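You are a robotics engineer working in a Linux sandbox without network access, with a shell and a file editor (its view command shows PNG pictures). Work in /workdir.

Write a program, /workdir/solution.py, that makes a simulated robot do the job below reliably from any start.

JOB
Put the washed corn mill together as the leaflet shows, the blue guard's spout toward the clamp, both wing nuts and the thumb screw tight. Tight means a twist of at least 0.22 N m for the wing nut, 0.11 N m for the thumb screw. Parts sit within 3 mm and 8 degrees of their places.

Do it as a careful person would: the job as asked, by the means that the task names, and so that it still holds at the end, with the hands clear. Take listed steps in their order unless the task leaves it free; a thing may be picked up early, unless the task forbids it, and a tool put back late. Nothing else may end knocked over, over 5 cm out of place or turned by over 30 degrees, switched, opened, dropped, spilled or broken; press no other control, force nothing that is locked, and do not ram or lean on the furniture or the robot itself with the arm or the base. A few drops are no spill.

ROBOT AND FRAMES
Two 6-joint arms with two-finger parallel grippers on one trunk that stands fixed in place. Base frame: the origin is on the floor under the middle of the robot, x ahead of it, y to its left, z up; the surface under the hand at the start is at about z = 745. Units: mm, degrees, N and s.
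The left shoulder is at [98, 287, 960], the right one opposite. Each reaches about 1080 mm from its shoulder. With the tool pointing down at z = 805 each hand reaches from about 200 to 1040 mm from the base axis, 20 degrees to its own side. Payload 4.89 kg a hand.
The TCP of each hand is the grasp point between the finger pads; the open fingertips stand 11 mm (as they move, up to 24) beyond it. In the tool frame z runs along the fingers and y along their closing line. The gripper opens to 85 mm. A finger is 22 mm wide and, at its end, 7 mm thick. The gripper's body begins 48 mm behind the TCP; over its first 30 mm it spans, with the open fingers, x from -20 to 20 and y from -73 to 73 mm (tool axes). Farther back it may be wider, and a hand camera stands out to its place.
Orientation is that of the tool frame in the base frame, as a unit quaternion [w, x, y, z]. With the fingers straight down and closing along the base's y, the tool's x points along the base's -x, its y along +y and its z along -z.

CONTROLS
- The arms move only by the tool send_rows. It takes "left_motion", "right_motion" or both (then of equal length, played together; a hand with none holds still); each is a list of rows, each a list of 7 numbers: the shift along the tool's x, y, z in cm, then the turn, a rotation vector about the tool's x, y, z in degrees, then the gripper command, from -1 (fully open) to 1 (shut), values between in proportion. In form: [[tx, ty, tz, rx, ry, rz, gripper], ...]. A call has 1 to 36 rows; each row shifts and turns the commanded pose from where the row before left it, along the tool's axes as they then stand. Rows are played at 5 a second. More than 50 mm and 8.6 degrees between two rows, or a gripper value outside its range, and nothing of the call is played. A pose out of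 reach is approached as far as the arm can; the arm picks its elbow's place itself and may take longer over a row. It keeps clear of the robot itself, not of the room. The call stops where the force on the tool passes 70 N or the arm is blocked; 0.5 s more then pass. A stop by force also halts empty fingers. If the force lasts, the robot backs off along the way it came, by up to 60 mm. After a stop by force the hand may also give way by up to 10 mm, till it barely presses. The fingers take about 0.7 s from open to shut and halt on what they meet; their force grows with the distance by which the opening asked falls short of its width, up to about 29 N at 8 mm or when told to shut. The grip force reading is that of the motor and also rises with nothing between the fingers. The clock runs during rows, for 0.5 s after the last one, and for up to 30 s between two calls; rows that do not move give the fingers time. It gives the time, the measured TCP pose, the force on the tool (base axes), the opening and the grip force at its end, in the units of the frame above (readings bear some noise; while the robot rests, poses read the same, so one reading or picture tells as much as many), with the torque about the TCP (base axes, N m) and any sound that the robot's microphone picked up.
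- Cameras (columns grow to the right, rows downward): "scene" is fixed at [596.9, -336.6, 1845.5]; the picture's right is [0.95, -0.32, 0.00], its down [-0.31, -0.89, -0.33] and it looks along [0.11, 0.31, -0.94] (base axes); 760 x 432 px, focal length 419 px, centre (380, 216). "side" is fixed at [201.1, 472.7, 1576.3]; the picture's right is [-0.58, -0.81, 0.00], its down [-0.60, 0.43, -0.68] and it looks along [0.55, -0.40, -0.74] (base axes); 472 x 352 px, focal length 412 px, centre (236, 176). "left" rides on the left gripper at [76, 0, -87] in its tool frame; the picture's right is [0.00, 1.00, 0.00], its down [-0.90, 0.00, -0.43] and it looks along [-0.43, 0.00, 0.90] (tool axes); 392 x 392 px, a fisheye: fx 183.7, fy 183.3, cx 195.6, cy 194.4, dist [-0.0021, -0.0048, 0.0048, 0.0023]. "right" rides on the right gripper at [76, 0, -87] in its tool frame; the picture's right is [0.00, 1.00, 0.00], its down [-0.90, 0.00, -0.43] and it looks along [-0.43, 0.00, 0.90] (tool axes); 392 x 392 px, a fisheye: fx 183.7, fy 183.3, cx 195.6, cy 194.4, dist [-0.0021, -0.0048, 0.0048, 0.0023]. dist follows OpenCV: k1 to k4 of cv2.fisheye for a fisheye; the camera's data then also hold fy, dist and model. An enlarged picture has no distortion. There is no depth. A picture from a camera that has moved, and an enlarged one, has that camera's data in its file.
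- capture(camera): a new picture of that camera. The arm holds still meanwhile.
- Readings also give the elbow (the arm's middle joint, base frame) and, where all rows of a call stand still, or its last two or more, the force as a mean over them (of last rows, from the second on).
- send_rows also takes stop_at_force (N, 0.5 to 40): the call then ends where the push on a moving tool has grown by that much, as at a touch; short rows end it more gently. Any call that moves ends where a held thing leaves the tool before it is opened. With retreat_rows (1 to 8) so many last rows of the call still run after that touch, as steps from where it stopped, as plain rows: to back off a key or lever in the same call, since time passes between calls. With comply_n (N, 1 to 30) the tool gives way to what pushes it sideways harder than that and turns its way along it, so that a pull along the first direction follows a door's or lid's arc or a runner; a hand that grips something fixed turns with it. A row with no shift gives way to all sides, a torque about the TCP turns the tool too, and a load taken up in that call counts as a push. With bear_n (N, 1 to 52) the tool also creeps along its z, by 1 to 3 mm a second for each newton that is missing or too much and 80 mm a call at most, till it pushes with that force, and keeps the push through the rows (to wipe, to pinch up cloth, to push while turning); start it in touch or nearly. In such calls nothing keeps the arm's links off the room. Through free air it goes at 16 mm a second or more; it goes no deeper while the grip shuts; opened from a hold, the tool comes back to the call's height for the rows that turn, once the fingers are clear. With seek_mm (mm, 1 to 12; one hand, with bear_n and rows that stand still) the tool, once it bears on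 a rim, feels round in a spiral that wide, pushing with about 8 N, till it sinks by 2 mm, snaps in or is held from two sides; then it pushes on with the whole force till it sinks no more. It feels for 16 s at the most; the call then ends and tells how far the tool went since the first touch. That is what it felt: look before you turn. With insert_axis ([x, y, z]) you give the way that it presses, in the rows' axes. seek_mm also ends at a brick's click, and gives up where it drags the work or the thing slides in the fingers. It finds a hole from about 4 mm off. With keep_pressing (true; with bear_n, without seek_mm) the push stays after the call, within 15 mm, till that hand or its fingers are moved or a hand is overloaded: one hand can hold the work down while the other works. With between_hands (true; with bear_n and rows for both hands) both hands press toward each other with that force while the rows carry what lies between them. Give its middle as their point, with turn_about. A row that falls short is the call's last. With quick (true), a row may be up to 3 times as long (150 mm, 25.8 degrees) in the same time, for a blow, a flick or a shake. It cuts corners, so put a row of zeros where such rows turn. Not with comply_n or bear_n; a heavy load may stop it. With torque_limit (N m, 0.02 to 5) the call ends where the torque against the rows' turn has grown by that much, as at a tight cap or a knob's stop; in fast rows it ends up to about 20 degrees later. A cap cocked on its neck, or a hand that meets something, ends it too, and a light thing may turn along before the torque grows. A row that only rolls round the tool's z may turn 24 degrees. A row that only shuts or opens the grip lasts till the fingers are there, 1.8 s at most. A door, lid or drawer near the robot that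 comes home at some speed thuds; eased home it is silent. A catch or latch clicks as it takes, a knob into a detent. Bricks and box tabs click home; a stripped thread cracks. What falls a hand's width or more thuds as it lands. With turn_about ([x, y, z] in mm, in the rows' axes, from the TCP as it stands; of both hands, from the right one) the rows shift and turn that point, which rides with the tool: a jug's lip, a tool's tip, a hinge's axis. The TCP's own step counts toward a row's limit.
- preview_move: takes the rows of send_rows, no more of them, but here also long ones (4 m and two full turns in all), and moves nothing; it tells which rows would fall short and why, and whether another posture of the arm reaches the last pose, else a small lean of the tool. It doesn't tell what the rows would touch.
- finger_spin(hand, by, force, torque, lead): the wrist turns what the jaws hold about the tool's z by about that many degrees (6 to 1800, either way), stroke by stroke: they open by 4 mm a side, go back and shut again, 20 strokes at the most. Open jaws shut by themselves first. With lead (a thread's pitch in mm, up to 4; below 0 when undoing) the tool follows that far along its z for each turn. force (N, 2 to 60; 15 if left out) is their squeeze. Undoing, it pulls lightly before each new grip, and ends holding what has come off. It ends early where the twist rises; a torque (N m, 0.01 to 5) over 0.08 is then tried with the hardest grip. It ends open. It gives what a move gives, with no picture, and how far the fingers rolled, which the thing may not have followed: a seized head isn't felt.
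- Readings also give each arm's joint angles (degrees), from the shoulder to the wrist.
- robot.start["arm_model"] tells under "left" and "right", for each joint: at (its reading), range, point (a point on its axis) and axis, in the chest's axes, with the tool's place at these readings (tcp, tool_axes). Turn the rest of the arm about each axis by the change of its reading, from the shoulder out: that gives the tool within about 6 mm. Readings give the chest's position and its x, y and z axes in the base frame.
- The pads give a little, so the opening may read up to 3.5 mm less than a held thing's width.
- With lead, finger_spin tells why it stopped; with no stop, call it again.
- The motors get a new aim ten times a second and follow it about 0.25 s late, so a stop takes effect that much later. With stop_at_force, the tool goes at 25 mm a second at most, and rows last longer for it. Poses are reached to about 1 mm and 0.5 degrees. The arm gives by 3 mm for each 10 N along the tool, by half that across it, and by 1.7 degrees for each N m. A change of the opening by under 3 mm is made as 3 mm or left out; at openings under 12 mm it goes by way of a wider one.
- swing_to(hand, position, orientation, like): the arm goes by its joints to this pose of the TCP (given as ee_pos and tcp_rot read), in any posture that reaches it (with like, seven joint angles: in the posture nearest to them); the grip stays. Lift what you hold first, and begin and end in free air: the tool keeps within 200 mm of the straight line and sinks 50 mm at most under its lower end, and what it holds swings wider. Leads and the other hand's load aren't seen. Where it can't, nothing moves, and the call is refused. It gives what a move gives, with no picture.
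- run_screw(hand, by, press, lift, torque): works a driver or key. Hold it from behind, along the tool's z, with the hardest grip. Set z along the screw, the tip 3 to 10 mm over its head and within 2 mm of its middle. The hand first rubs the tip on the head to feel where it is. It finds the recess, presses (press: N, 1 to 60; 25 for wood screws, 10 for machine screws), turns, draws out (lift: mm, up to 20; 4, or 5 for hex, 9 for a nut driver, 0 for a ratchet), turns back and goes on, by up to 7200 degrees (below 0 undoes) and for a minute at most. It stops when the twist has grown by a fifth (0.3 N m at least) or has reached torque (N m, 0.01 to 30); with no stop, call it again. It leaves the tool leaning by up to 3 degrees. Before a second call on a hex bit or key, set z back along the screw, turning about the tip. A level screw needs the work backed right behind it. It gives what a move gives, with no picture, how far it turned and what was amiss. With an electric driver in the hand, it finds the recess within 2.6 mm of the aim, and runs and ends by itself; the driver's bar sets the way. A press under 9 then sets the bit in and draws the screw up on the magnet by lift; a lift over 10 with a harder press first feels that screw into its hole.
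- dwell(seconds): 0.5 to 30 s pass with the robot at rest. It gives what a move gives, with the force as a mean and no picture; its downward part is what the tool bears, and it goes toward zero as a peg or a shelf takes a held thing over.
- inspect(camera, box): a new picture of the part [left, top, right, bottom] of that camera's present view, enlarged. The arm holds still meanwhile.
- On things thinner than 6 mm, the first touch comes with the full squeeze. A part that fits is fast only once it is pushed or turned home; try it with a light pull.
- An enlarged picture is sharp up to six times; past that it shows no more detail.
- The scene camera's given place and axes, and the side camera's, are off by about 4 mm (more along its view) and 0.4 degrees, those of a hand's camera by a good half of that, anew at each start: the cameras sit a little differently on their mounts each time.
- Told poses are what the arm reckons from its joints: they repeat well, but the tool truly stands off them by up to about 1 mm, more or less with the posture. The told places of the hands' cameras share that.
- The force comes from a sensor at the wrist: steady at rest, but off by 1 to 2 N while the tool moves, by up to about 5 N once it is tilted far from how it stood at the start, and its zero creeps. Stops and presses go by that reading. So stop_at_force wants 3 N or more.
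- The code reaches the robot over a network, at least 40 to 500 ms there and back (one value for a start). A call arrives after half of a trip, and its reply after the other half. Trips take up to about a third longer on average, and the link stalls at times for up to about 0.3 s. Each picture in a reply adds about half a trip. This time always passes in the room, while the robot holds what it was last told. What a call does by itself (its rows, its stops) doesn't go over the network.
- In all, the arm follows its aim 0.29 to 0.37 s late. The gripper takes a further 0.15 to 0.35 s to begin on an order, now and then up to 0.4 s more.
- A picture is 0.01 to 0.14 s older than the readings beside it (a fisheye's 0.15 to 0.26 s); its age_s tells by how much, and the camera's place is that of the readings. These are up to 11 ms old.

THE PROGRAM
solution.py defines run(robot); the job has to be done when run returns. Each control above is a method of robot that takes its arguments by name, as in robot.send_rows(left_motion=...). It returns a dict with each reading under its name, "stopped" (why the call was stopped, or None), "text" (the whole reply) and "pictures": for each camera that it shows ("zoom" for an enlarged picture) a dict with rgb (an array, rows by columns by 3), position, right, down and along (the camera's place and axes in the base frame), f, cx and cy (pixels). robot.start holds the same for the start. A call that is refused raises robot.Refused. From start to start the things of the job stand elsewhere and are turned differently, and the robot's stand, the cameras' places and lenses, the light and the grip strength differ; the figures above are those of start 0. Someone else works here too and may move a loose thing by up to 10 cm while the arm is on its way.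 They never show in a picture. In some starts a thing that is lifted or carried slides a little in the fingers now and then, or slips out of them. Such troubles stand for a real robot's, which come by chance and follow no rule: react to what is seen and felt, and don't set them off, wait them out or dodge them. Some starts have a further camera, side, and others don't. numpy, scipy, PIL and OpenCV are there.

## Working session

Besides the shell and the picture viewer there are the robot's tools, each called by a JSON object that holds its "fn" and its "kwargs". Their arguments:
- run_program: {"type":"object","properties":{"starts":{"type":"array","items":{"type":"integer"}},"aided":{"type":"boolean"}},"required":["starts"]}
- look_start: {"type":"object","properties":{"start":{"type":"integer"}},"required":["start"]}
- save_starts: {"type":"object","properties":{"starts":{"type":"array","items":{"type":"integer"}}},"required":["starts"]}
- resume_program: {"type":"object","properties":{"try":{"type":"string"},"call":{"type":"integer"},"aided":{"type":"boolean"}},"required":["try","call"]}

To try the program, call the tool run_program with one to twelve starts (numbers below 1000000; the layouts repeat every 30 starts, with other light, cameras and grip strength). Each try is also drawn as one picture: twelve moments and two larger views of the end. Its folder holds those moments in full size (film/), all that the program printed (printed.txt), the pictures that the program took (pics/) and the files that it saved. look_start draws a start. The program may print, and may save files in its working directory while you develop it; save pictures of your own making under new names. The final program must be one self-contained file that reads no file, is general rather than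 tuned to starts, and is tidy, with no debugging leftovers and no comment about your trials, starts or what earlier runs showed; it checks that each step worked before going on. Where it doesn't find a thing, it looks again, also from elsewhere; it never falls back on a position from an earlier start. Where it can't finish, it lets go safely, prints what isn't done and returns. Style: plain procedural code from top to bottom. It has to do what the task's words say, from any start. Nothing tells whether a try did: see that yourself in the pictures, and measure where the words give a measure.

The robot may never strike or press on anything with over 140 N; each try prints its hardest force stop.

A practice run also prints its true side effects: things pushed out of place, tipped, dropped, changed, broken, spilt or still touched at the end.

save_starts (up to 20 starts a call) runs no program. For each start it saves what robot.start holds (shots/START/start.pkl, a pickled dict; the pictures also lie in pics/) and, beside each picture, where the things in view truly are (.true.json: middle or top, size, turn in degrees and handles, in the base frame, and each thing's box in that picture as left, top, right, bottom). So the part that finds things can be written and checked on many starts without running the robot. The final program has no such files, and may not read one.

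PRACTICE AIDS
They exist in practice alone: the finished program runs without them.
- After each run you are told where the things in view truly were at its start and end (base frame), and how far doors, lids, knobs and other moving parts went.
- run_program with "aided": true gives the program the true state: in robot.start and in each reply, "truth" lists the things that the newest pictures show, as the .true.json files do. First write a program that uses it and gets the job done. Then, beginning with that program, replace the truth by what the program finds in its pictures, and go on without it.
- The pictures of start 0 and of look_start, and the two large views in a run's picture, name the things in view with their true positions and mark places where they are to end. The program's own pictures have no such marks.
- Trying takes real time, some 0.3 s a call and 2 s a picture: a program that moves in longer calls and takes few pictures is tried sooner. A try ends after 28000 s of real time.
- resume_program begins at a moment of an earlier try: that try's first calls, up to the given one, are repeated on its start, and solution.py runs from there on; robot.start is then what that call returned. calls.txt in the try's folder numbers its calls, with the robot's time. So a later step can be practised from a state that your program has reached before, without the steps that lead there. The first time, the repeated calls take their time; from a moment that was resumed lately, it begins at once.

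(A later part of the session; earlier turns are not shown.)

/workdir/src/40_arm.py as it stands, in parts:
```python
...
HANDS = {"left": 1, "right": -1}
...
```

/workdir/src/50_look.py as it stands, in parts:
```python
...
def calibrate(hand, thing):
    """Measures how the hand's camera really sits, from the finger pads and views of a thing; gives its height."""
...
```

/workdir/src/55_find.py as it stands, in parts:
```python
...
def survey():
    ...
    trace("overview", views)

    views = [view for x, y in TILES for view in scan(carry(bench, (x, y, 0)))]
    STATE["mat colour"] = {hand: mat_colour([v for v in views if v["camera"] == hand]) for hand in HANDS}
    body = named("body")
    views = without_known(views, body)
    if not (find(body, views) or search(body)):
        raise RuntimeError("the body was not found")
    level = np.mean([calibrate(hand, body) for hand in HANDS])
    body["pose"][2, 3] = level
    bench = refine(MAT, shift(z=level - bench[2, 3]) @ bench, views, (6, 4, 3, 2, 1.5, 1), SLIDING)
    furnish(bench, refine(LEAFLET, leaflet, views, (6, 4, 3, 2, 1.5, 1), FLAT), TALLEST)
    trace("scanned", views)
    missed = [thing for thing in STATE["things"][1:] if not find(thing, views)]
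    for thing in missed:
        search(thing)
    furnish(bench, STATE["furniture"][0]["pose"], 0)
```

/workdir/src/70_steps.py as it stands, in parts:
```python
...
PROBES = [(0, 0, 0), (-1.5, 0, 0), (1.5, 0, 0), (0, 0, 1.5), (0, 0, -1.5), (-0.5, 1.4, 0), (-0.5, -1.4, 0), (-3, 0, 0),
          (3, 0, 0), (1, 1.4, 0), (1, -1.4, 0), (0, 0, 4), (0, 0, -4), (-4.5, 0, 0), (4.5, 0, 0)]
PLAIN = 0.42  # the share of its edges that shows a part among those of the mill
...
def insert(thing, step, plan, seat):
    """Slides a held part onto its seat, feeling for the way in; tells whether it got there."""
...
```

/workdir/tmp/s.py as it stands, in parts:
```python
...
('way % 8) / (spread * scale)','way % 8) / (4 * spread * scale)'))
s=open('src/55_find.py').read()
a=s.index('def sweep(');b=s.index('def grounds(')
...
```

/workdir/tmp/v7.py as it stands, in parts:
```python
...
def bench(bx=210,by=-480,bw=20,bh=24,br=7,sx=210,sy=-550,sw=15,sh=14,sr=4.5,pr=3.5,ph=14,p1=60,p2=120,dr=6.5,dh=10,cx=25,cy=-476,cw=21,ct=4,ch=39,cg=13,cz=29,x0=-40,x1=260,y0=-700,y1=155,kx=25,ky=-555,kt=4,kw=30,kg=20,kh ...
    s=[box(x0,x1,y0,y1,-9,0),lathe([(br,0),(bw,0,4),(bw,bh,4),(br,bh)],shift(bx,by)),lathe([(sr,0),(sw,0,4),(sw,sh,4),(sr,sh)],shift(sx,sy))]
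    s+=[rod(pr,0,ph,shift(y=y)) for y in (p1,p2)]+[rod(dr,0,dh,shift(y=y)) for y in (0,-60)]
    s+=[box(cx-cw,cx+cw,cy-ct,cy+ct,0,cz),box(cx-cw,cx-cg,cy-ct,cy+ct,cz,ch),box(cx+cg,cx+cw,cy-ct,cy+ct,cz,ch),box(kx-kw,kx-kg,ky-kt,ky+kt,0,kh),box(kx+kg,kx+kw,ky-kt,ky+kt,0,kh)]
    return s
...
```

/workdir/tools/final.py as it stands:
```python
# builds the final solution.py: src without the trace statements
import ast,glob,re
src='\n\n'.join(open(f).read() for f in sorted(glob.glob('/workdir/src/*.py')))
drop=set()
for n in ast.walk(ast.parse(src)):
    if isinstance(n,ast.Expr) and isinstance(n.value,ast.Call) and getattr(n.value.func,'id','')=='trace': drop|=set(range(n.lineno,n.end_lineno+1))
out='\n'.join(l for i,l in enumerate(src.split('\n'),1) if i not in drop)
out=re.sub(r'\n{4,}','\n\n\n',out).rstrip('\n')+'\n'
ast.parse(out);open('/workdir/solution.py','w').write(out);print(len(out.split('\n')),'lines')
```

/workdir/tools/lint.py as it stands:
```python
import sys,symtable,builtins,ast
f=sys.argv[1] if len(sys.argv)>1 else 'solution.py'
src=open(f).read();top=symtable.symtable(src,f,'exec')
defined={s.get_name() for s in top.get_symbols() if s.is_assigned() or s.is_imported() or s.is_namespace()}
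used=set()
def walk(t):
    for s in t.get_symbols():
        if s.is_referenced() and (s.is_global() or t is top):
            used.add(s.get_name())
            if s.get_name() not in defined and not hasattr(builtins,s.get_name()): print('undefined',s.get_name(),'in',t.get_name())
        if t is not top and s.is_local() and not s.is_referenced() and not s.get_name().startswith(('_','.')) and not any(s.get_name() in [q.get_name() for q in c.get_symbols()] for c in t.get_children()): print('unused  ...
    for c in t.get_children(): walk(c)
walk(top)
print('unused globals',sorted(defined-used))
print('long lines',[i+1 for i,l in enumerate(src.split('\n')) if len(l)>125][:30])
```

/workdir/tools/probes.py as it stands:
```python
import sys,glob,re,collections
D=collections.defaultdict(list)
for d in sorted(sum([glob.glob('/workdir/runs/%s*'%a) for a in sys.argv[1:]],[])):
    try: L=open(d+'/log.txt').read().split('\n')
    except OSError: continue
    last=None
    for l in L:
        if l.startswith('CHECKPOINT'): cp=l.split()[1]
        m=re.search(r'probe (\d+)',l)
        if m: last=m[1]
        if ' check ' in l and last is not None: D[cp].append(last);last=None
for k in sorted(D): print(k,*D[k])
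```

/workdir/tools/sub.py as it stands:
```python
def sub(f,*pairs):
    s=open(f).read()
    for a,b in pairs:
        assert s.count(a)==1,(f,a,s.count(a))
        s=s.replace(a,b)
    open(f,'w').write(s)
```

```bash
cd /workdir; ./py tools/odd.py 045 | cut -c1-190; grep -h "tight" runs/045_*/log.txt | cut -c1-150
```

```text
== 045_start37
  07 634.7 probe 1 height 59.2 [698.3, -41.1, 931.4] F [0.0, -0.4, 0.6] M [0.07, 0.05, 0.02] open 17.9 |
  07 643.4 probe 2 height 19.7 [696.0, -38.6, 891.9] F [-0.2, -0.1, 0.2] M [0.04, -0.02, 0.02] open 17.9 |
  tight 12/13:0.35 12/13:0.39 12/11:0.21
== 045_start38
  tight 12/13:0.45 12/13:0.39 12/11:0.21
== 045_start41
  00 266.2 slid [2.03 -0.07 -3.5 ] [0.03 -0.61 0.01] 0.60 True
  01 327.1 locate ring burr [754.84 215.34 761.51] yaw 28.5 tilt 179.0 moved [-1.48 -1.76 -1.9 ] [135.1 117.5 0.5] share 0.06 2 snap 16
  13 1126.3 probe 1 height 8.2 [750.2, -96.4, 924.2] F [-0.6, 0.1, -0.5] M [0.02, -0.09, 0.04] open 18.0 |
  13 1132.5 probe 2 height 0.6 [748.4, -95.2, 916.5] F [-0.5, -0.9, 0.1] M [0.09, -0.05, 0.07] open 18.0 |
  tight 12/13:0.4 12/13:0.42 12/11:0.2
== 045_start45
  09 call 450 STOPPED stopped in row 2 (left hand): the held thing left the tool; the commanded pose is now the measured one
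  09 854.1 slid [-0.05 -0.25 5.19] [-0.05 -0.09 0. ] 0.69 True
  12 1026.3 mill [0.05 2.88 0. ] [0. 0. -1.2] 424 0.45
  13 1227.7 probe 1 height 6.1 [742.0, -84.0, 923.4] F [-0.8, -0.6, 0.3] M [0.1, -0.04, 0.05] open 18.1 |
  13 1232.3 probe 2 height -0.5 [740.2, -83.4, 916.8] F [-1.6, -1.5, 2.8] M [0.1, -0.06, 0.09] open 18.1 |
  tight 12/13:0.48 12/13:0.37 12/11:0.19
== 045_start47
  tight 12/13:0.37 12/13:0.34 12/11:0.19
== 045_start49
  00 306.9 mill [-2.71 0.74 -0. ] [0. 0. -0.1] 982 0.45
  06 709.4 probe 1 height 0.0 [772.0, -22.9, 904.6] F [1.9, 2.3, 4.0] M [-0.17, 0.03, -0.29] open 24.8 |
  07 call 408 STOPPED stopped in row 4 (left hand): the held thing left the tool; the commanded pose is now the measured one
  13 1203.7 locate wing nut [1055.97 216.05 747.43] yaw 83.2 tilt 0.0 moved [-2.96 -0.49 1.43] [0. 0. 3.] share 0.39 2 snap 125
  13 1426.3 check wing nut off [0.02 2.57 -1.51] yaw 26.6 tilt 0.0 share 0.69 2 snap 137
  14 1480.8 probe 1 height 9.6 [767.1, -13.8, 951.6] F [2.4, 2.0, 1.4] M [-0.01, 0.16, -0.44] open 32.0 |
  14 1486.5 probe 2 height 8.8 [763.5, -13.2, 950.8] F [1.1, 2.9, 2.8] M [0.05, 0.29, -0.47] open 32.0 |
  14 1492.2 probe 3 height 9.5 [766.5, -16.1, 951.2] F [3.1, 1.7, 2.0] M [0.01, 0.23, -0.46] open 32.0 |
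  14 1497.8 probe 4 height 9.7 [766.1, -11.9, 951.5] F [3.2, 2.6, 1.4] M [-0.03, 0.07, -0.57] open 32.0 |
  14 1503.8 probe 5 height 9.4 [768.8, -14.9, 951.3] F [3.3, 2.5, 2.0] M [-0.01, 0.18, -0.57] open 32.0 |
  14 1509.6 probe 6 height 8.3 [762.6, -12.9, 950.2] F [3.1, 2.2, 1.6] M [0.01, 0.23, -0.53] open 32.0 |
  14 1515.2 probe 7 height 9.3 [764.5, -14.6, 951.0] F [2.8, 2.1, 1.9] M [-0.01, 0.17, -0.5] open 32.0 |
  14 1520.9 probe 8 height 9.3 [765.2, -11.7, 951.1] F [2.5, 1.6, 1.5] M [0.0, 0.18, -0.43] open 32.0 |
  14 1526.9 probe 9 height 9.8 [770.4, -14.8, 951.7] F [3.8, 2.2, 2.1] M [0.0, 0.22, -0.55] open 32.0 |
  14 1532.0 probe 10 height -1.3 [761.3, -13.0, 940.5] F [4.0, 2.2, 1.4] M [0.01, 0.13, -0.48] open 32.0 |
  14 1701.0 check thumb screw off [-0.38 -0.92 -2.21] yaw 0.8 tilt 0.0 share 0.58 2 snap 148
  15 1714.8 locate hopper [731.58 -234.56 796.11] yaw -6.4 tilt 85.5 moved [-3.21 -3.15 3.21] [-5.1 11.1 -5.8] share 0.22 2 snap 150
  15 1762.8 probe 1 height 22.9 [862.0, -67.7, 820.4] F [2.3, 0.2, -2.8] M [-0.23, 0.18, 0.01] open 35.7 |
  15 1768.4 probe 2 height 23.7 [862.6, -68.4, 823.7] F [2.3, 0.9, -1.0] M [-0.17, 0.26, 0.0] open 35.7 |
  15 1774.1 probe 3 height 23.8 [862.1, -69.4, 821.3] F [1.1, 1.1, -0.5] M [-0.2, 0.14, -0.02] open 35.7 |
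  15 1779.7 probe 4 height 22.6 [862.3, -66.5, 820.2] F [1.8, -0.3, -2.2] M [-0.17, 0.09, -0.01] open 35.7 |
  15 1786.2 probe 5 height 20.6 [860.1, -66.5, 818.7] F [1.5, -0.1, -2.2] M [-0.19, 0.11, 0.01] open 35.7 |
  15 1791.9 probe 6 height 23.9 [862.5, -68.8, 826.2] F [1.5, 0.5, -0.9] M [-0.15, 0.14, -0.02] open 35.7 |
  15 1797.4 probe 7 height 23.8 [862.2, -69.2, 822.8] F [1.3, 0.7, -0.9] M [-0.13, 0.15, -0.02] open 35.7 |
  15 1802.9 probe 8 height 24.0 [863.2, -67.9, 822.1] F [1.5, 0.7, -0.9] M [-0.17, 0.16, -0.02] open 35.7 |
  15 1810.3 probe 9 height -0.4 [842.1, -55.5, 817.0] F [1.5, 1.1, -1.0] M [-0.19, 0.19, -0.02] open 35.7 |
  tight 12/13:0.42 12/13:0.35 12/11:0.19
1055.7 tight   12 13 [ 0.   -0.05  0.15  0.17  0.14  0.15  0.12  0.07  0.04  0.   -0.03 -0.04  0.2   0.22  0.25  0.31  0.37  0.35] -0.01
1280.6 tight   12 13 [ 0.   -0.05  0.17  0.2   0.14  0.13  0.09  0.08  0.03  0.   -0.04  0.16  0.23  0.26  0.24  0.3   0.34  0.39] 0.0
1553.5 tight   12 11 [ 0.   -0.13  0.18  0.21] 0.01
1114.2 tight   12 13 [ 0.   -0.05  0.15  0.14  0.18  0.22  0.24  0.27  0.3   0.32  0.39  0.45] 0.02
1334.2 tight   12 13 [ 0.   -0.06  0.13  0.18  0.17  0.21  0.23  0.26  0.28  0.35  0.39] 0.0
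1598.1 tight   12 11 [ 0.   -0.14  0.15  0.18  0.21] 0.02
1077.4 tight   12 13 [ 0.   -0.04  0.12  0.09  0.08  0.05  0.02 -0.06  0.17  0.18  0.2   0.25  0.27  0.29  0.33  0.35  0.4 ] -0.01
1299.2 tight   12 13 [ 0.   -0.07  0.13  0.15  0.2   0.2   0.24  0.25  0.27  0.31  0.37  0.42] 0.0
1552.6 tight   12 11 [ 0.   -0.14  0.17  0.19  0.2 ] -0.01
1181.0 tight   12 13 [ 0.   -0.05  0.17  0.19  0.22  0.28  0.3   0.32  0.32  0.39  0.48] 0.01
1403.3 tight   12 13 [ 0.   -0.04  0.16  0.16  0.17  0.12  0.09  0.07  0.04  0.   -0.06  0.18  0.21  0.28  0.27  0.32  0.36  0.37] 0.0
1608.2 tight   12 11 [ 0.   -0.14  0.18  0.19] 0.0
1073.3 tight   12 13 [ 0.   -0.06  0.17  0.17  0.17  0.14  0.13  0.1   0.07  0.03 -0.01  0.11  0.21  0.19  0.25  0.32  0.33  0.37  0.37] -0.02
1298.5 tight   12 13 [ 0.   -0.07  0.11  0.12  0.15  0.15  0.1   0.08  0.03  0.03  0.01 -0.07  0.19  0.23  0.24  0.29  0.34  0.34] -0.01
1513.1 tight   12 11 [ 0.   -0.14  0.14  0.15  0.19  0.19] -0.02
1184.4 tight   12 13 [ 0.   -0.04  0.13  0.18  0.18  0.26  0.2   0.16  0.15  0.11  0.07  0.04 -0.02  0.08 -0.08  0.25  0.32  0.32  0.37  0.42] 0.01
1418.4 tight   12 13 [ 0.   -0.05  0.14  0.16  0.15  0.22  0.24  0.2   0.18  0.17  0.14  0.1   0.06  0.02 -0.03  0.11  0.22  0.31  0.36  0.35] -0.02
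1691.0 tight   12 11 [ 0.   -0.15  0.16  0.18  0.19] -0.02
```

View /workdir/runs/045_start49/film.png

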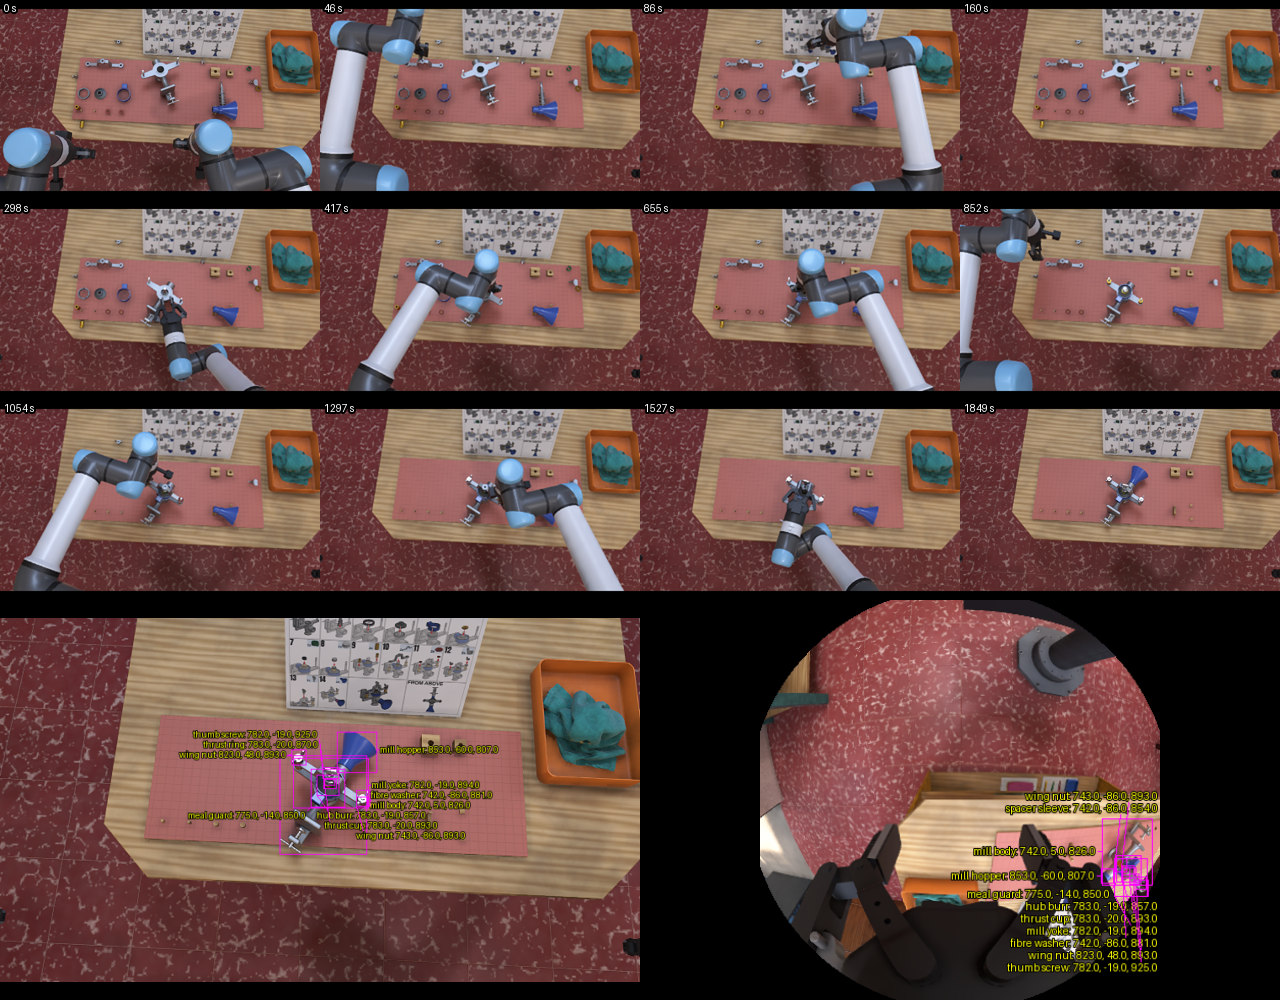

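```bash
cd /workdir; grep -h "mount" runs/04[035]_*/log.txt runs/039_*/log.txt| cut -c1-170; echo; sed -n '/CHECKPOINT 14/,$p' runs/045_start49/log.txt | grep -v "stroke\|probe [1-8]" | cut -c1-170
```

```text
 135.8 mount   left [1.19 1.57 3.43] [-0.37 -0.13  0.  ] [849.74 -21.54 753.35] [0.73 0.75 0.77 0.67] 0.609843779105523
 167.0 mount   right [0.54 1.15 1.85] [-0.14  0.04  0.05] [849.92 -22.18 753.77] [0.77 0.76 0.71 0.75] 0.6271541976961686
   call 567 STOPPED stopped in row 21 (left hand): the torque grew by the amount asked; the commanded pose is now the measured one
   call 684 STOPPED stopped in row 17 (left hand): the torque grew by the amount asked; the commanded pose is now the measured one
   call 691 STOPPED stopped in row 4 (left hand): the torque grew by the amount asked; the commanded pose is now the measured one
   call 809 STOPPED stopped in row 16 (left hand): the torque grew by the amount asked; the commanded pose is now the measured one
 134.8 mount   left [-1.95  1.98  1.2 ] [-0.03 -0.22  0.03] [789.61 -72.52 753.21] [0.72 0.74 0.71 0.73] 0.5780848961015446
 163.6 mount   right [ 1.26 -0.19  1.72] [ 0.08  0.08 -0.08] [790.63 -73.73 754.97] [0.75 0.71 0.76 0.83] 0.6261360979068986
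   call 546 STOPPED stopped in row 20 (left hand): the torque grew by the amount asked; the commanded pose is now the measured one
   call 657 STOPPED stopped in row 29 (right hand): the torque grew by the amount asked; the commanded pose is now the measured one
 135.5 mount   left [ 0.01 -2.4  -1.75] [ 0.13  0.43 -0.14] [ 838.   -159.4   753.33] [0.75 0.72 0.7  0.68] 0.6011580805788821
 162.1 mount   right [-3.78 -0.88 -6.75] [-0.01 -0.24  0.05] [ 838.26 -158.98  754.06] [0.66 0.66 0.76 0.71] 0.6216161397457822
   call 842 STOPPED stopped in row 13 (right hand): the torque grew by the amount asked; the commanded pose is now the measured one
   call 853 STOPPED stopped in row 3 (right hand): the torque grew by the amount asked; the commanded pose is now the measured one
   call 953 STOPPED stopped in row 25 (right hand): the torque grew by the amount asked; the commanded pose is now the measured one
   call 960 STOPPED stopped in row 4 (right hand): the torque grew by the amount asked; the commanded pose is now the measured one
   call 1066 STOPPED stopped in row 12 (right hand): the torque grew by the amount asked; the commanded pose is now the measured one
 128.9 mount   left [-0.7   0.93  2.66] [0.04 0.09 0.09] [838.37 -65.71 753.48] [0.69 0.67 0.72 0.72] 0.5341637313567017
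 154.8 mount   right [ 1.25 -1.93 -2.24] [ 0.01 -0.01  0.04] [838.39 -65.05 753.48] [0.76 0.75 0.76 0.76] 0.6178057543904248
   call 544 STOPPED stopped in row 16 (left hand): the torque grew by the amount asked; the commanded pose is now the measured one
   call 554 STOPPED stopped in row 3 (left hand): the torque grew by the amount asked; the commanded pose is now the measured one
   call 652 STOPPED stopped in row 22 (right hand): the torque grew by the amount asked; the commanded pose is now the measured one
   call 663 STOPPED stopped in row 3 (right hand): the torque grew by the amount asked; the commanded pose is now the measured one
   call 773 STOPPED stopped in row 31 (right hand): the torque grew by the amount asked; the commanded pose is now the measured one
 161.1 mount   left [ 3.41 -0.42 -1.9 ] [-0.3  -0.03 -0.12] [887.55   3.55 754.44] [0.7  0.66 0.73 0.66] 0.5356936228102048
 187.7 mount   right [-2.24  2.17 -1.64] [ 0.3  -0.11  0.19] [886.33   4.29 752.79] [0.75 0.71 0.69 0.65] 0.5615596781898459
   call 543 STOPPED stopped in row 21 (left hand): the torque grew by the amount asked; the commanded pose is now the measured one
   call 642 STOPPED stopped in row 14 (right hand): the torque grew by the amount asked; the commanded pose is now the measured one
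   call 740 STOPPED stopped in row 5 (right hand): the torque grew by the amount asked; the commanded pose is now the measured one
 174.7 mount   left [-2.09  2.6  -6.02] [ 0.2  -0.15 -0.03] [801.16  20.08 753.5 ] [0.67 0.72 0.69 0.71] 0.6070171411959213
 207.3 mount   right [-1.47 -0.4  -2.44] [-0.12 -0.03  0.23] [800.04  22.34 753.46] [0.73 0.71 0.73 0.67] 0.5617350422608582
   call 601 STOPPED stopped in row 24 (right hand): the torque grew by the amount asked; the commanded pose is now the measured one
   call 613 STOPPED stopped in row 3 (right hand): the torque grew by the amount asked; the commanded pose is now the measured one
   call 710 STOPPED stopped in row 16 (left hand): the torque grew by the amount asked; the commanded pose is now the measured one
   call 723 STOPPED stopped in row 2 (left hand): the torque grew by the amount asked; the commanded pose is now the measured one
   call 844 STOPPED stopped in row 6 (right hand): the torque grew by the amount asked; the commanded pose is now the measured one
 137.4 mount   left [ 0.03 -0.73 -4.94] [-0.28  0.13  0.02] [850.74 -21.2  753.62] [0.71 0.76 0.74 0.74] 0.5814828270558525
 164.2 mount   right [ 1.93  1.48 -2.47] [0.33 0.23 0.07] [850.77 -21.43 753.59] [0.68 0.72 0.74 0.72] 0.5686156877632137
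   call 541 STOPPED stopped in row 16 (left hand): the torque grew by the amount asked; the commanded pose is now the measured one
   call 554 STOPPED stopped in row 3 (left hand): the torque grew by the amount asked; the commanded pose is now the measured one
   call 711 STOPPED stopped in row 24 (right hand): the torque grew by the amount asked; the commanded pose is now the measured one
   call 727 STOPPED stopped in row 2 (right hand): the torque grew by the amount asked; the commanded pose is now the measured one
 150.6 mount   left [1.25 2.63 1.46] [ 0.04 -0.18  0.07] [790.12 -72.5  754.16] [0.77 0.77 0.73 0.74] 0.6166135733722159
 176.9 mount   right [ 0.71 -0.82 -3.12] [ 0.31 -0.11 -0.11] [790.31 -73.33 754.19] [0.73 0.65 0.7  0.74] 0.6650266699662558
   call 553 STOPPED stopped in row 17 (left hand): the torque grew by the amount asked; the commanded pose is now the measured one
   call 562 STOPPED stopped in row 3 (left hand): the torque grew by the amount asked; the commanded pose is now the measured one
   call 662 STOPPED stopped in row 25 (right hand): the torque grew by the amount asked; the commanded pose is now the measured one
   call 673 STOPPED stopped in row 3 (right hand): the torque grew by the amount asked; the commanded pose is now the measured one
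   call 789 STOPPED stopped in row 26 (left hand): the torque grew by the amount asked; the commanded pose is now the measured one
 146.2 mount   left [1.92 1.13 1.95] [0.03 0.15 0.13] [ 816.55 -163.62  753.95] [0.63 0.68 0.72 0.69] 0.6229891704573345
 170.5 mount   right [-1.55 -1.    1.47] [-0.15 -0.05  0.13] [ 815.35 -163.69  753.47] [0.77 0.73 0.77 0.78] 0.6279514356884994
 149.4 mount   left [-0.54 -0.88 -9.12] [ 0.31 -0.35 -0.01] [801.59  22.87 753.07] [0.74 0.77 0.66 0.69] 0.6229678022090473
 177.8 mount   right [ 0.04  0.1  -4.86] [ 0.11 -0.01 -0.23] [800.25  22.   754.18] [0.77 0.76 0.76 0.74] 0.6084051207487301
   call 565 STOPPED stopped in row 22 (right hand): the torque grew by the amount asked; the commanded pose is now the measured one
   call 576 STOPPED stopped in row 3 (right hand): the torque grew by the amount asked; the commanded pose is now the measured one
   call 674 STOPPED stopped in row 17 (left hand): the torque grew by the amount asked; the commanded pose is now the measured one
   call 683 STOPPED stopped in row 4 (left hand): the torque grew by the amount asked; the commanded pose is now the measured one
   call 806 STOPPED stopped in row 6 (left hand): the torque grew by the amount asked; the commanded pose is now the measured one
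 139.5 mount   left [-0.42 -2.15 -1.03] [ 0.27 -0.51  0.04] [927.59 -71.97 754.48] [0.74 0.72 0.72 0.71] 0.5968560830630625
 165.0 mount   right [ 3.36  0.31 -3.45] [ 0.06 -0.07  0.02] [927.   -72.17 754.52] [0.72 0.7  0.69 0.76] 0.5623333495909714
   call 565 STOPPED stopped in row 29 (right hand): the torque grew by the amount asked; the commanded pose is now the measured one
   call 663 STOPPED stopped in row 21 (left hand): the torque grew by the amount asked; the commanded pose is now the measured one
   call 762 STOPPED stopped in row 13 (right hand): the torque grew by the amount asked; the commanded pose is now the measured one
 139.0 mount   left [0.88 0.7  2.87] [ 0.05 -0.22  0.11] [783.2  -60.11 754.33] [0.73 0.76 0.7  0.63] 0.560814653912098
 166.3 mount   right [2.08 1.29 2.47] [-0.08 -0.17 -0.03] [783.37 -62.08 754.45] [0.72 0.68 0.72 0.81] 0.6281672687144554
   call 554 STOPPED stopped in row 24 (right hand): the torque grew by the amount asked; the commanded pose is now the measured one
   call 564 STOPPED stopped in row 4 (right hand): the torque grew by the amount asked; the commanded pose is now the measured one
   call 663 STOPPED stopped in row 22 (right hand): the torque grew by the amount asked; the commanded pose is now the measured one
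   call 674 STOPPED stopped in row 3 (right hand): the torque grew by the amount asked; the commanded pose is now the measured one
   call 768 STOPPED stopped in row 5 (right hand): the torque grew by the amount asked; the commanded pose is now the measured one
 157.7 mount   left [-0.2  -0.22 -2.7 ] [-0.1  -0.01  0.13] [753.01  14.78 754.34] [0.75 0.75 0.73 0.72] 0.6323287163404864
 185.4 mount   right [ 1.5  -2.1   0.17] [ 0.13  0.15 -0.21] [753.38  15.37 753.62] [0.75 0.75 0.72 0.73] 0.6243451637222931
   call 531 STOPPED stopped in row 23 (right hand): the torque grew by the amount asked; the commanded pose is now the measured one
   call 542 STOPPED stopped in row 3 (right hand): the torque grew by the amount asked; the commanded pose is now the measured one
   call 640 STOPPED stopped in row 17 (left hand): the torque grew by the amount asked; the commanded pose is now the measured one
   call 650 STOPPED stopped in row 3 (left hand): the torque grew by the amount asked; the commanded pose is now the measured one
   call 768 STOPPED stopped in row 24 (left hand): the torque grew by the amount asked; the commanded pose is now the measured one
 168.3 mount   left [ 0.77 -1.66 -0.26] [-0.06  0.01  0.02] [860.06  -9.28 753.8 ] [0.75 0.74 0.72 0.71] 0.6207486100033784
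 196.7 mount   right [-3.7   0.66 -0.45] [ 0.11 -0.06 -0.03] [859.53  -8.93 753.36] [0.74 0.72 0.8  0.77] 0.6134603622790943
   call 540 STOPPED stopped in row 22 (left hand): the torque grew by the amount asked; the commanded pose is now the measured one
   call 639 STOPPED stopped in row 15 (right hand): the torque grew by the amount asked; the commanded pose is now the measured one
   call 756 STOPPED stopped in row 9 (left hand): the torque grew by the amount asked; the commanded pose is now the measured one
 145.9 mount   left [-0.86  0.96  5.23] [-0.29 -0.11  0.04] [ 909.72 -241.53  754.08] [0.73 0.7  0.76 0.69] 0.585486450169545
 170.9 mount   right [ 3.2  -1.13  0.35] [0.01 0.02 0.08] [ 910.16 -241.29  754.06] [0.76 0.74 0.78 0.69] 0.6004454349402154
   call 566 STOPPED stopped in row 25 (right hand): the torque grew by the amount asked; the commanded pose is now the measured one
   call 573 STOPPED stopped in row 4 (right hand): the torque grew by the amount asked; the commanded pose is now the measured one
   call 682 STOPPED stopped in row 30 (right hand): the torque grew by the amount asked; the commanded pose is now the measured one
   call 800 STOPPED stopped in row 12 (right hand): the torque grew by the amount asked; the commanded pose is now the measured one
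 145.9 mount   left [0.06 0.34 2.39] [ 0.04 -0.25 -0.02] [815.33 -49.83 754.04] [0.72 0.74 0.66 0.66] 0.6255305002516938
 172.6 mount   right [ 2.11 -0.69 -0.15] [-0.35 -0.09  0.11] [815.75 -50.3  753.4 ] [0.59 0.66 0.67 0.7 ] 0.5918607371033692
   call 616 STOPPED stopped in row 31 (left hand): the torque grew by the amount asked; the commanded pose is now the measured one
   call 629 STOPPED stopped in row 3 (left hand): the torque grew by the amount asked; the commanded pose is now the measured one
   call 738 STOPPED stopped in row 24 (right hand): the torque grew by the amount asked; the commanded pose is now the measured one
   call 748 STOPPED stopped in row 4 (right hand): the torque grew by the amount asked; the commanded pose is now the measured one
   call 844 STOPPED stopped in row 13 (right hand): the torque grew by the amount asked; the commanded pose is now the measured one
 147.5 mount   left [-0.08 -0.7  -4.02] [-0.05 -0.04  0.1 ] [ 837.94 -158.41  753.2 ] [0.78 0.76 0.7  0.68] 0.6790614537807713
 172.2 mount   right [-2.07 -0.69 -1.1 ] [0.16 0.01 0.08] [ 838.29 -158.38  753.71] [0.76 0.72 0.76 0.62] 0.604725072283655
   call 563 STOPPED stopped in row 26 (right hand): the torque grew by the amount asked; the commanded pose is now the measured one
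   call 673 STOPPED stopped in row 24 (right hand): the torque grew by the amount asked; the commanded pose is now the measured one
   call 684 STOPPED stopped in row 3 (right hand): the torque grew by the amount asked; the commanded pose is now the measured one
   call 779 STOPPED stopped in row 12 (right hand): the torque grew by the amount asked; the commanded pose is now the measured one
 150.8 mount   left [ 2.52 -1.75  0.23] [-0.36 -0.21 -0.14] [888.02   4.1  756.72] [0.74 0.75 0.75 0.72] 0.5197637327057686
 176.6 mount   right [ 0.18  1.41 -4.93] [-0.03 -0.12 -0.07] [887.23   4.99 754.75] [0.78 0.74 0.76 0.71] 0.6155729091936365
   call 632 STOPPED stopped in row 16 (left hand): the torque grew by the amount asked; the commanded pose is now the measured one
   call 646 STOPPED stopped in row 3 (left hand): the torque grew by the amount asked; the commanded pose is now the measured one
   call 750 STOPPED stopped in row 21 (right hand): the torque grew by the amount asked; the commanded pose is now the measured one
   call 901 STOPPED stopped in row 5 (right hand): the torque grew by the amount asked; the commanded pose is now the measured one
 167.8 mount   left [-1.49  2.23  3.97] [-0.01  0.03 -0.09] [ 910.66 -240.79  754.91] [0.75 0.73 0.79 0.69] 0.6174846664904244
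 195.3 mount   right [ 1.44 -1.79 -2.68] [-0.07 -0.02 -0.19] [ 909.8  -240.41  753.49] [0.73 0.72 0.75 0.63] 0.5927284888898916
   call 569 STOPPED stopped in row 30 (right hand): the torque grew by the amount asked; the commanded pose is now the measured one
   call 671 STOPPED stopped in row 29 (right hand): the torque grew by the amount asked; the commanded pose is now the measured one
   call 787 STOPPED stopped in row 12 (right hand): the torque grew by the amount asked; the commanded pose is now the measured one
 130.4 mount   left [-0.25 -0.58  0.59] [ 0.19  0.07 -0.4 ] [803.01 -43.29 754.09] [0.66 0.69 0.72 0.67] 0.5877459574757088
 156.7 mount   right [ 0.05 -1.8  -3.49] [ 0.23 -0.1   0.06] [802.31 -42.83 754.6 ] [0.73 0.67 0.74 0.69] 0.5348333194390217
   call 603 STOPPED stopped in row 16 (left hand): the torque grew by the amount asked; the commanded pose is now the measured one
   call 613 STOPPED stopped in row 3 (left hand): the torque grew by the amount asked; the commanded pose is now the measured one
   call 713 STOPPED stopped in row 25 (right hand): the torque grew by the amount asked; the commanded pose is now the measured one
   call 720 STOPPED stopped in row 4 (right hand): the torque grew by the amount asked; the commanded pose is now the measured one
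   call 817 STOPPED stopped in row 3 (right hand): the torque grew by the amount asked; the commanded pose is now the measured one
 149.9 mount   left [-1.13  1.36 -3.55] [ 0.14 -0.09 -0.07] [ 692.16 -209.41  753.78] [0.74 0.7  0.68 0.68] 0.6351227839234005
 178.8 mount   right [-1.63  0.6   2.36] [ 0.22 -0.08  0.02] [ 692.25 -209.3   753.7 ] [0.75 0.74 0.77 0.68] 0.6203951650349385
   call 543 STOPPED stopped in row 30 (right hand): the torque grew by the amount asked; the commanded pose is now the measured one
   call 645 STOPPED stopped in row 8 (right hand): the torque grew by the amount asked; the commanded pose is now the measured one
   call 651 STOPPED stopped in row 4 (right hand): the torque grew by the amount asked; the commanded pose is now the measured one
   call 751 STOPPED stopped in row 11 (right hand): the torque grew by the amount asked; the commanded pose is now the measured one
 137.1 mount   left [-1.77  1.82  2.99] [-0.21 -0.21  0.2 ] [860.15 -25.48 753.78] [0.74 0.72 0.75 0.63] 0.5981636511544448
 163.8 mount   right [ 2.74 -1.25  4.47] [ 0.2   0.04 -0.32] [860.58 -26.03 753.63] [0.76 0.73 0.65 0.71] 0.5375612842997635
   call 565 STOPPED stopped in row 29 (right hand): the torque grew by the amount asked; the commanded pose is now the measured one
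   call 683 STOPPED stopped in row 19 (left hand): the torque grew by the amount asked; the commanded pose is now the measured one
   call 823 STOPPED stopped in row 30 (right hand): the torque grew by the amount asked; the commanded pose is now the measured one
 132.7 mount   left [ 1.61 -0.44 -6.58] [-0.21 -0.1   0.39] [815.09 -50.46 753.72] [0.73 0.74 0.73 0.72] 0.6244171670384411
 157.9 mount   right [ 2.24 -0.54 -1.47] [ 0.18 -0.2  -0.1 ] [815.56 -50.36 754.25] [0.74 0.73 0.7  0.69] 0.6300320781637605
   call 696 STOPPED stopped in row 16 (left hand): the torque grew by the amount asked; the commanded pose is now the measured one
   call 708 STOPPED stopped in row 3 (left hand): the torque grew by the amount asked; the commanded pose is now the measured one
   call 873 STOPPED stopped in row 6 (right hand): the torque grew by the amount asked; the commanded pose is now the measured one
   call 884 STOPPED stopped in row 3 (right hand): the torque grew by the amount asked; the commanded pose is now the measured one
   call 978 STOPPED stopped in row 13 (right hand): the torque grew by the amount asked; the commanded pose is now the measured one
 135.5 mount   left [-0.76  1.27  1.57] [ 0.19  0.25 -0.06] [747.47 -14.43 753.98] [0.7  0.73 0.73 0.72] 0.6199998552509066
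 161.9 mount   right [1.39 0.43 0.01] [ 0.01 -0.02 -0.38] [746.86 -14.83 752.74] [0.78 0.73 0.75 0.7 ] 0.652114757998899
   call 572 STOPPED stopped in row 30 (right hand): the torque grew by the amount asked; the commanded pose is now the measured one
   call 674 STOPPED stopped in row 23 (left hand): the torque grew by the amount asked; the commanded pose is now the measured one
   call 833 STOPPED stopped in row 4 (right hand): the torque grew by the amount asked; the commanded pose is now the measured one

CHECKPOINT 14 call 777 t 1430.9
1441.7 locate  thumb screw [ 877.43 -403.74  767.1 ] yaw -0.1 tilt 103.0 moved [-0.5   0.96  0.13] [0.3 3.4 0.2] share 0.59 2 snap 139
1441.7 plan    thumb screw right pick [ 876.   -437.58  782.68] yaw 90.3 tilt 166.9 place [762.86 -16.77 940.81] yaw -20.2 tilt 90.0 wide 53 53 cost 9.8
1450.3 centre  thumb screw  moved [ 0.73  0.08 -0.  ] [0. 0. 0.] share 0.61 1 snap 141
   1455.9 shut off [-0.89 -0.15  1.62] want 31.2 [876.6, -438.0, 780.9] F [2.2, 1.6, -0.3] M [-0.23, 0.3, 0.05] open 32.0 | 
1455.9 held    [ 0.25  0.13 -0.  ] [ 1.46 -0.    0.34] shown [-0.5   0.02  0.75] [-0.49  0.1  -0.11] 0.70
1465.9 slid    [-0.03 -0.53  0.16] [ 0.01 -3.3  -0.03] 0.72 True
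1468.5 centre  yoke  moved [ 0.22 -1.97 -1.28] [0. 0. 0.] share 0.67 1 snap 144
   1474.7 probe 0 height 9.5 [766.3, -13.8, 951.4] F [3.0, 2.3, 1.2] M [-0.01, 0.14, -0.54] open 32.0 | 
   1526.9 probe 9 height 9.8 [770.4, -14.8, 951.7] F [3.8, 2.2, 2.1] M [0.0, 0.22, -0.55] open 32.0 | 
1543.0 mill    [-0.66 -2.08  0.  ] [0. 0. 0.] 472 0.51
1543.0 check   thumb screw  off [ 0.06  1.81 -1.54] yaw 0.6 tilt 0.0 share 0.65 2 snap 145
1550.7 centre  thumb screw  moved [-1.4   0.52  0.03] [0. 0. 0.] share 0.72 1 snap 147
   call 901 STOPPED stopped in row 5 (right hand): the torque grew by the amount asked; the commanded pose is now the measured one
1691.0 tight   12 11 [ 0.   -0.15  0.16  0.18  0.19] -0.02
1701.0 mill    [-0.4   0.42  0.  ] [ 0.   0.  -0.8] 679 0.53
1701.0 check   thumb screw  off [-0.38 -0.92 -2.21] yaw 0.8 tilt 0.0 share 0.58 2 snap 148
1701.0 FITTED 14 thumb screw
CHECKPOINT 15 call 913 t 1705.4
1714.8 locate  hopper [ 731.58 -234.56  796.11] yaw -6.4 tilt 85.5 moved [-3.21 -3.15  3.21] [-5.1 11.1 -5.8] share 0.22 2 snap 150
1728.3 locate  hopper [ 732.51 -234.74  797.27] yaw -14.1 tilt 86.8 moved [0.03 0.2  1.28] [ 0.1  1.1 -0.2] share 0.70 2 snap 152
1728.3 plan    hopper right pick [ 723.94 -269.07  806.89] yaw -104.2 tilt 176.8 place [840.58 -58.51 821.24] yaw -31.0 tilt 156.5 wide 58 58 cost 3.9
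1734.5 centre  hopper  moved [ 0.04 -1.15 -0.17] [0. 0. 0.] share 0.59 1 snap 154
   1739.8 shut off [ 0.22  0.45 -0.27] want 35.8 [723.5, -270.3, 807.0] F [0.0, 0.8, 0.6] M [-0.11, 0.03, -0.02] open 35.7 | 
1739.8 held    [ 0.65  0.67 -0.  ] [-1.07  0.05  0.84] shown [ 0.62 -1.06 -3.55] [ 1.81 -0.24 -0.3 ] 0.77
1748.4 centre  body  moved [ 0.45 -0.48 -0.31] [0.  0.  0.5] share 0.77 1 snap 156
   1756.6 probe 0 height 24.0 [862.6, -68.8, 821.6] F [1.8, 1.2, -1.0] M [-0.21, 0.25, -0.01] open 35.7 | 
   1810.3 probe 9 height -0.4 [842.1, -55.5, 817.0] F [1.5, 1.1, -1.0] M [-0.19, 0.19, -0.02] open 35.7 | 
1840.1 mill    [-0.76 -1.44  0.  ] [0.  0.  0.3] 532 0.52
1840.1 check   hopper  off [ 0.59 -1.61  0.13] yaw 3.7 tilt 3.9 share 0.87 2 snap 157
1840.1 FITTED 15 hopper
```

```bash
cd /workdir; ./py - <<'EOF'
import sys; sys.path.insert(0,'tools')
from sub import sub
sub('src/55_find.py',("level = np.mean([calibrate(hand, body) for hand in HANDS])","level = np.median([bench[2, 3], *[calibrate(hand, body) for hand in HANDS]])"))
sub('src/70_steps.py',("""          (3, 0, 0), (1, 1.4, 0), (1, -1.4, 0), (0, 0, 4), (0, 0, -4), (-4.5, 0, 0), (4.5, 0, 0)]""",
"""          (3, 0, 0), (1, 1.4, 0), (1, -1.4, 0), (0, 0, 4), (0, 0, -4), (-4.5, 0, 0), (4.5, 0, 0), (-2.5, 1.4, 0),
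          (-2.5, -1.4, 0), (3, 1.4, 0), (3, -1.4, 0), (0, 2.8, 0), (0, -2.8, 0), (-6, 0, 0), (6, 0, 0)]"""))
EOF
./py tools/probes.py 038 039 040 043 045 | cut -c1-200; cat src/10_geom.py
```

```text
00 0 0 0 0 0 0 0 0 0 0 0 0 0 0 0 0 0 0 0 0 0 0 0 0 0 0 0 0 0 0
01 0 0 0 0 0 0 0 1 0 0 0 3 0 0 0 0 0 0 0 0 0 0 0 0 0 0 0 0 0 0
02 0 0 0 0 0 0 0 0 0 0 0 0 0 0 0 0 0 0 0 0 0 0 0 0 0 0 0 0 0 0
03 0 0 0 0 0 0 0 0 0 0 0 0 0 0 0 0 0 0 0 0 0 0 0 0 0 0 0 0 0 0
04 0 0 0 0 0 0 0 0 0 0 0 0 0 0 0 0 0 0 0 0 0 0 0 0 0 0 0 0 0 0
05 0 0 0 0 0 0 0 0 0 0 0 0 0 0 0 0 0 0 0 0 0 0 0 1 0 0 0 0 0 0
06 0 0 0 0 0 0 0 0 0 0 0 0 0 0 0 0 0 10 0 0 0 0 0 0 0 0 0 0 1
07 6 0 0 0 2 0 0 0 0 0 0 0 0 0 0 0 0 0 0 0 1 1 0 2 0 0 0 0 0
08 0 2 0 2 1 2 0 0 0 0 0 0 0 0 0 0 0 0 0 0 0 0 0 0 0 0 0 0 0
09 0 2 0 0 8 0 0 0 0 0 0 0 0 0 0 0 0 0 0 0 0 0 0 0 0 0 0 0 0
10 0 0 0 0 0 0 1 0 0 0 0 0 0 0 0 0 0 0 0 0 0 0 0 0 0 0 0 0 0
11 0 0 0 0 0 0 0 0 0 0 0 0 0 0 1 0 0 0 0 0 0 0 0 0 0 0 0 0 0
12 0 0 0 0 0 0 0 0 0 0 0 0 0 0 1 0 0 0 0 0 0 0 0 0 0 0 0 0 0
13 0 1 0 0 0 0 0 0 0 2 0 0 0 2 0 0 0 0 0 0 0 0 0 0 0 2 2 0 0
14 0 1 0 0 0 0 0 0 0 3 0 0 0 0 2 0 0 6 0 0 0 0 0 0 0 0 0 0 10
15 0 0 3 0 3 0 0 2 0 2 1 0 8 0 0 0 0 2 0 0 0 0 0 0 0 0 0 0 9
"""Puts the corn mill together as its leaflet shows.

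The hand cameras find each part by fitting a model of its edges to pictures. For each step of the
leaflet a grasp is planned, the part is slid onto its seat by sight and touch, and a further look makes
sure that it is there. The wing nuts and the thumb screw are then turned till the wrist feels them tight.
Lengths are in mm and angles in degrees; a pose is a 4x4 matrix, in the base frame unless said otherwise.
"""
from itertools import islice, product

import cv2
import numpy as np
from scipy.spatial import KDTree
from scipy.spatial.distance import cdist
from scipy.spatial.transform import Rotation

STATE = {}  # the robot, its last readings, and what is known of the bench and the things on it

# ---------------------------------------------------------------- poses

X, Y, Z = np.eye(3)


def unit(v):
    return v / np.maximum(np.linalg.norm(v, axis=-1, keepdims=True), 1e-9)


def pose(at=(0, 0, 0), rot=np.eye(3)):
    """4x4 poses from places and rotation matrices (single or stacked)."""
    at, rot = np.asarray(at, float), np.asarray(rot, float)
    T = np.zeros(np.broadcast_shapes(at.shape[:-1], rot.shape[:-2]) + (4, 4))
    T[..., :3, :3], T[..., :3, 3], T[..., 3, 3] = rot, at, 1
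    return T


def shift(x=0.0, y=0.0, z=0.0):
    return pose((x, y, z))


def spin(vector):
    """Pose that turns by a rotation vector in radians."""
    vector = np.asarray(vector, float)
    rot = Rotation.from_rotvec(vector.reshape(-1, 3)).as_matrix()
    return pose(rot=rot.reshape(vector.shape[:-1] + (3, 3)))


def turn(axis, degrees):
    """Pose that turns about an axis; a stack of them for several angles."""
    return spin(np.radians(np.asarray(degrees, float))[..., None] * axis)


def inv(T):
    back = np.swapaxes(T[..., :3, :3], -1, -2)
    return pose(-(back @ T[..., :3, 3:])[..., 0], back)


def carry(T, points):
    """Points moved by a pose, or by each of a stack of poses."""
    points = np.asarray(points, float)
    place = T[..., None, :3, 3] if points.ndim > 1 else T[..., :3, 3]
    return points @ np.swapaxes(T[..., :3, :3], -1, -2) + place


def about(point, T):
    """The turn T, made about a point."""
    return pose(point) @ T @ pose(-np.asarray(point))


def swing(a, b):
    """The smallest turn that takes direction a to direction b."""
    axis = np.cross(a, b)
    if np.linalg.norm(axis) < 1e-6:
        axis = np.cross(a, X if abs(a[0]) < 0.9 else Y)
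    return spin(unit(axis) * np.arccos(np.clip(unit(a) @ unit(b), -1, 1)))


def angle(a, b):
    return np.degrees(np.arccos(np.clip(np.sum(unit(a) * unit(b), -1), -1, 1)))


def heading(v):
    """The direction of a vector as seen from above."""
    return np.degrees(np.arctan2(v[..., 1], v[..., 0]))


def wrap(degrees, period=360):
    return (degrees + period / 2) % period - period / 2


def rotvec(T):
    return Rotation.from_matrix(T[..., :3, :3]).as_rotvec()


# ---------------------------------------------------------------- solids


def lathe(profile, frame=np.eye(4)):
    """Rings of a turned solid. A profile point is (radius, z) or (half flats, z, sides)."""
    a = np.radians(np.arange(48) * 7.5)
    rings = []
    for r, z, *sides in profile:
        if sides:
            r = r / np.cos(wrap(a, 2 * np.pi / sides[0]))
        rings.append(np.stack([r * np.cos(a), r * np.sin(a), np.full(48, float(z))], 1))
    return carry(frame, np.array(rings))


def rod(r, z0, z1, frame=np.eye(4), bore=0.0):
    """Rings of a cylinder or tube."""
    return lathe([(bore, z0), (r, z0), (r, z1), (bore, z1)], frame)


def slab(outline, z0, z1, frame=np.eye(4)):
    """Rings of a convex outline drawn out from z0 to z1."""
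    outline = np.array(outline, float)
    middle = np.broadcast_to(outline.mean(0), outline.shape)
    rings = [np.c_[xy, np.full(len(xy), float(z))]
             for xy, z in ((middle, z0), (outline, z0), (outline, z1), (middle, z1))]
    return carry(frame, np.array(rings))


def box(x0, x1, y0, y1, z0, z1, frame=np.eye(4)):
    return slab([(x0, y0), (x1, y0), (x1, y1), (x0, y1)], z0, z1, frame)


def coil(r, wire, z0, z1, turns, start=0.0):
    """Rings of a wire wound round the z axis."""
    t = np.linspace(0, 1, int(abs(turns) * 24) + 1)
    a, b = np.radians(start + 360 * turns * t)[:, None], np.radians(np.arange(18) * 20)
    size = np.where((t > 0) & (t < 1), wire, 0)[:, None]
    radius = r + size * np.cos(b)
    return np.stack([radius * np.cos(a), radius * np.sin(a),
                     (z0 + (z1 - z0) * t)[:, None] + size * np.sin(b)], -1)


def thin(points, cell):
    """One point of each occupied cell of a grid."""
    key = np.floor(points / cell).astype(np.int64) @ [1, 4096, 4096 ** 2]
    return points[np.unique(key, return_index=True)[1]]


def skin_of(solids, step):
    """Points on the surfaces of solids, about a step apart."""
    points = []
    for rings in solids:
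        for a, b in zip(rings, np.roll(rings, -1, 0)):
            a2, b2 = np.roll(a, -1, 0), np.roll(b, -1, 0)
            n = [int(np.linalg.norm(d, axis=-1).max() / step * 1.3) + 2
                 for d in (b - a, np.r_[a2 - a, b2 - b])]
            u = np.linspace(0, 1, n[0])[:, None, None, None]
            v = np.linspace(0, 1, n[1])[:, None, None]
            points.append(thin(((a + (a2 - a) * v) * (1 - u) + (b + (b2 - b) * v) * u).reshape(-1, 3), step))
    return thin(np.concatenate(points), step)


def make_model(solids, step):
    """Surface points, and points along all mesh edges with the normals to both sides."""
    edges = []
    for v in solids:
        up, on = np.roll(v, -1, 0), np.roll(v, -1, 1)
        area = np.cross(on - up, np.roll(up, -1, 1) - v)
        area *= np.sign(np.sum(area * (v - v.mean((0, 1)))))
        normal = unit(area) * (np.linalg.norm(area, axis=-1, keepdims=True) > 1e-6)
        edges += [np.stack([v, end, normal, np.roll(normal, 1, k)], -2).reshape(-1, 4, 3)
                  for k, end in ((0, on), (1, up))]
    a, b, n1, n2 = np.concatenate(edges).transpose(1, 0, 2)
    bend = angle(n1, n2)
    real = (bend > 2) & (np.linalg.norm(n1, axis=1) * np.linalg.norm(n2, axis=1) > 0.5)
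    length = np.linalg.norm(b - a, axis=1) * real
    total = np.cumsum(length)
    s = np.arange(0.6 * step, total[-1], 1.2 * step)
    k = np.searchsorted(total, s)
    skin = skin_of(solids, 0.7 * step)
    middle = (skin.min(0) + skin.max(0)) / 2
    return dict(at=b[k] + unit(a - b)[k] * (total[k] - s)[:, None], along=unit(b - a)[k],
                n1=n1[k], n2=n2[k], sharp=bend[k] > 28, step=step, middle=middle,
                radius=np.linalg.norm(skin - middle, axis=1).max(),
                skin=skin, hull=thin(skin, 1.4), rough=thin(skin, 6), rims={})
```

```bash
cd /workdir; ./py tools/final.py; ./py tools/lint.py | cut -c1-200; wc solution.py; grep -n "trace\|open(\|pickle\|truth" solution.py | head; cp solution.py tmp/final_046.py
```

```text
2032 lines
unused local normal in make_model
unused local wing in wing_nut_solids
unused local edges in edge_distances
unused local across in edge_distances
unused local grid in edge_offsets
unused local skip in obstacles
unused local a in by_joints
unused local b in by_joints
unused local T in genexpr
unused local thing in covered
unused local near in covered
unused local side in worth
unused local here in look_at
unused local in_sight in sight
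unused local points in mat_colour
unused local point in grasps
unused local tree in free_rests
unused local pads in in_hand
unused local thing in lambda
unused local hands in lambda
unused local A in plan_nudge
unused local middle in seated
unused globals ['run']
long lines []
 2031 12961 99149 solution.py
```

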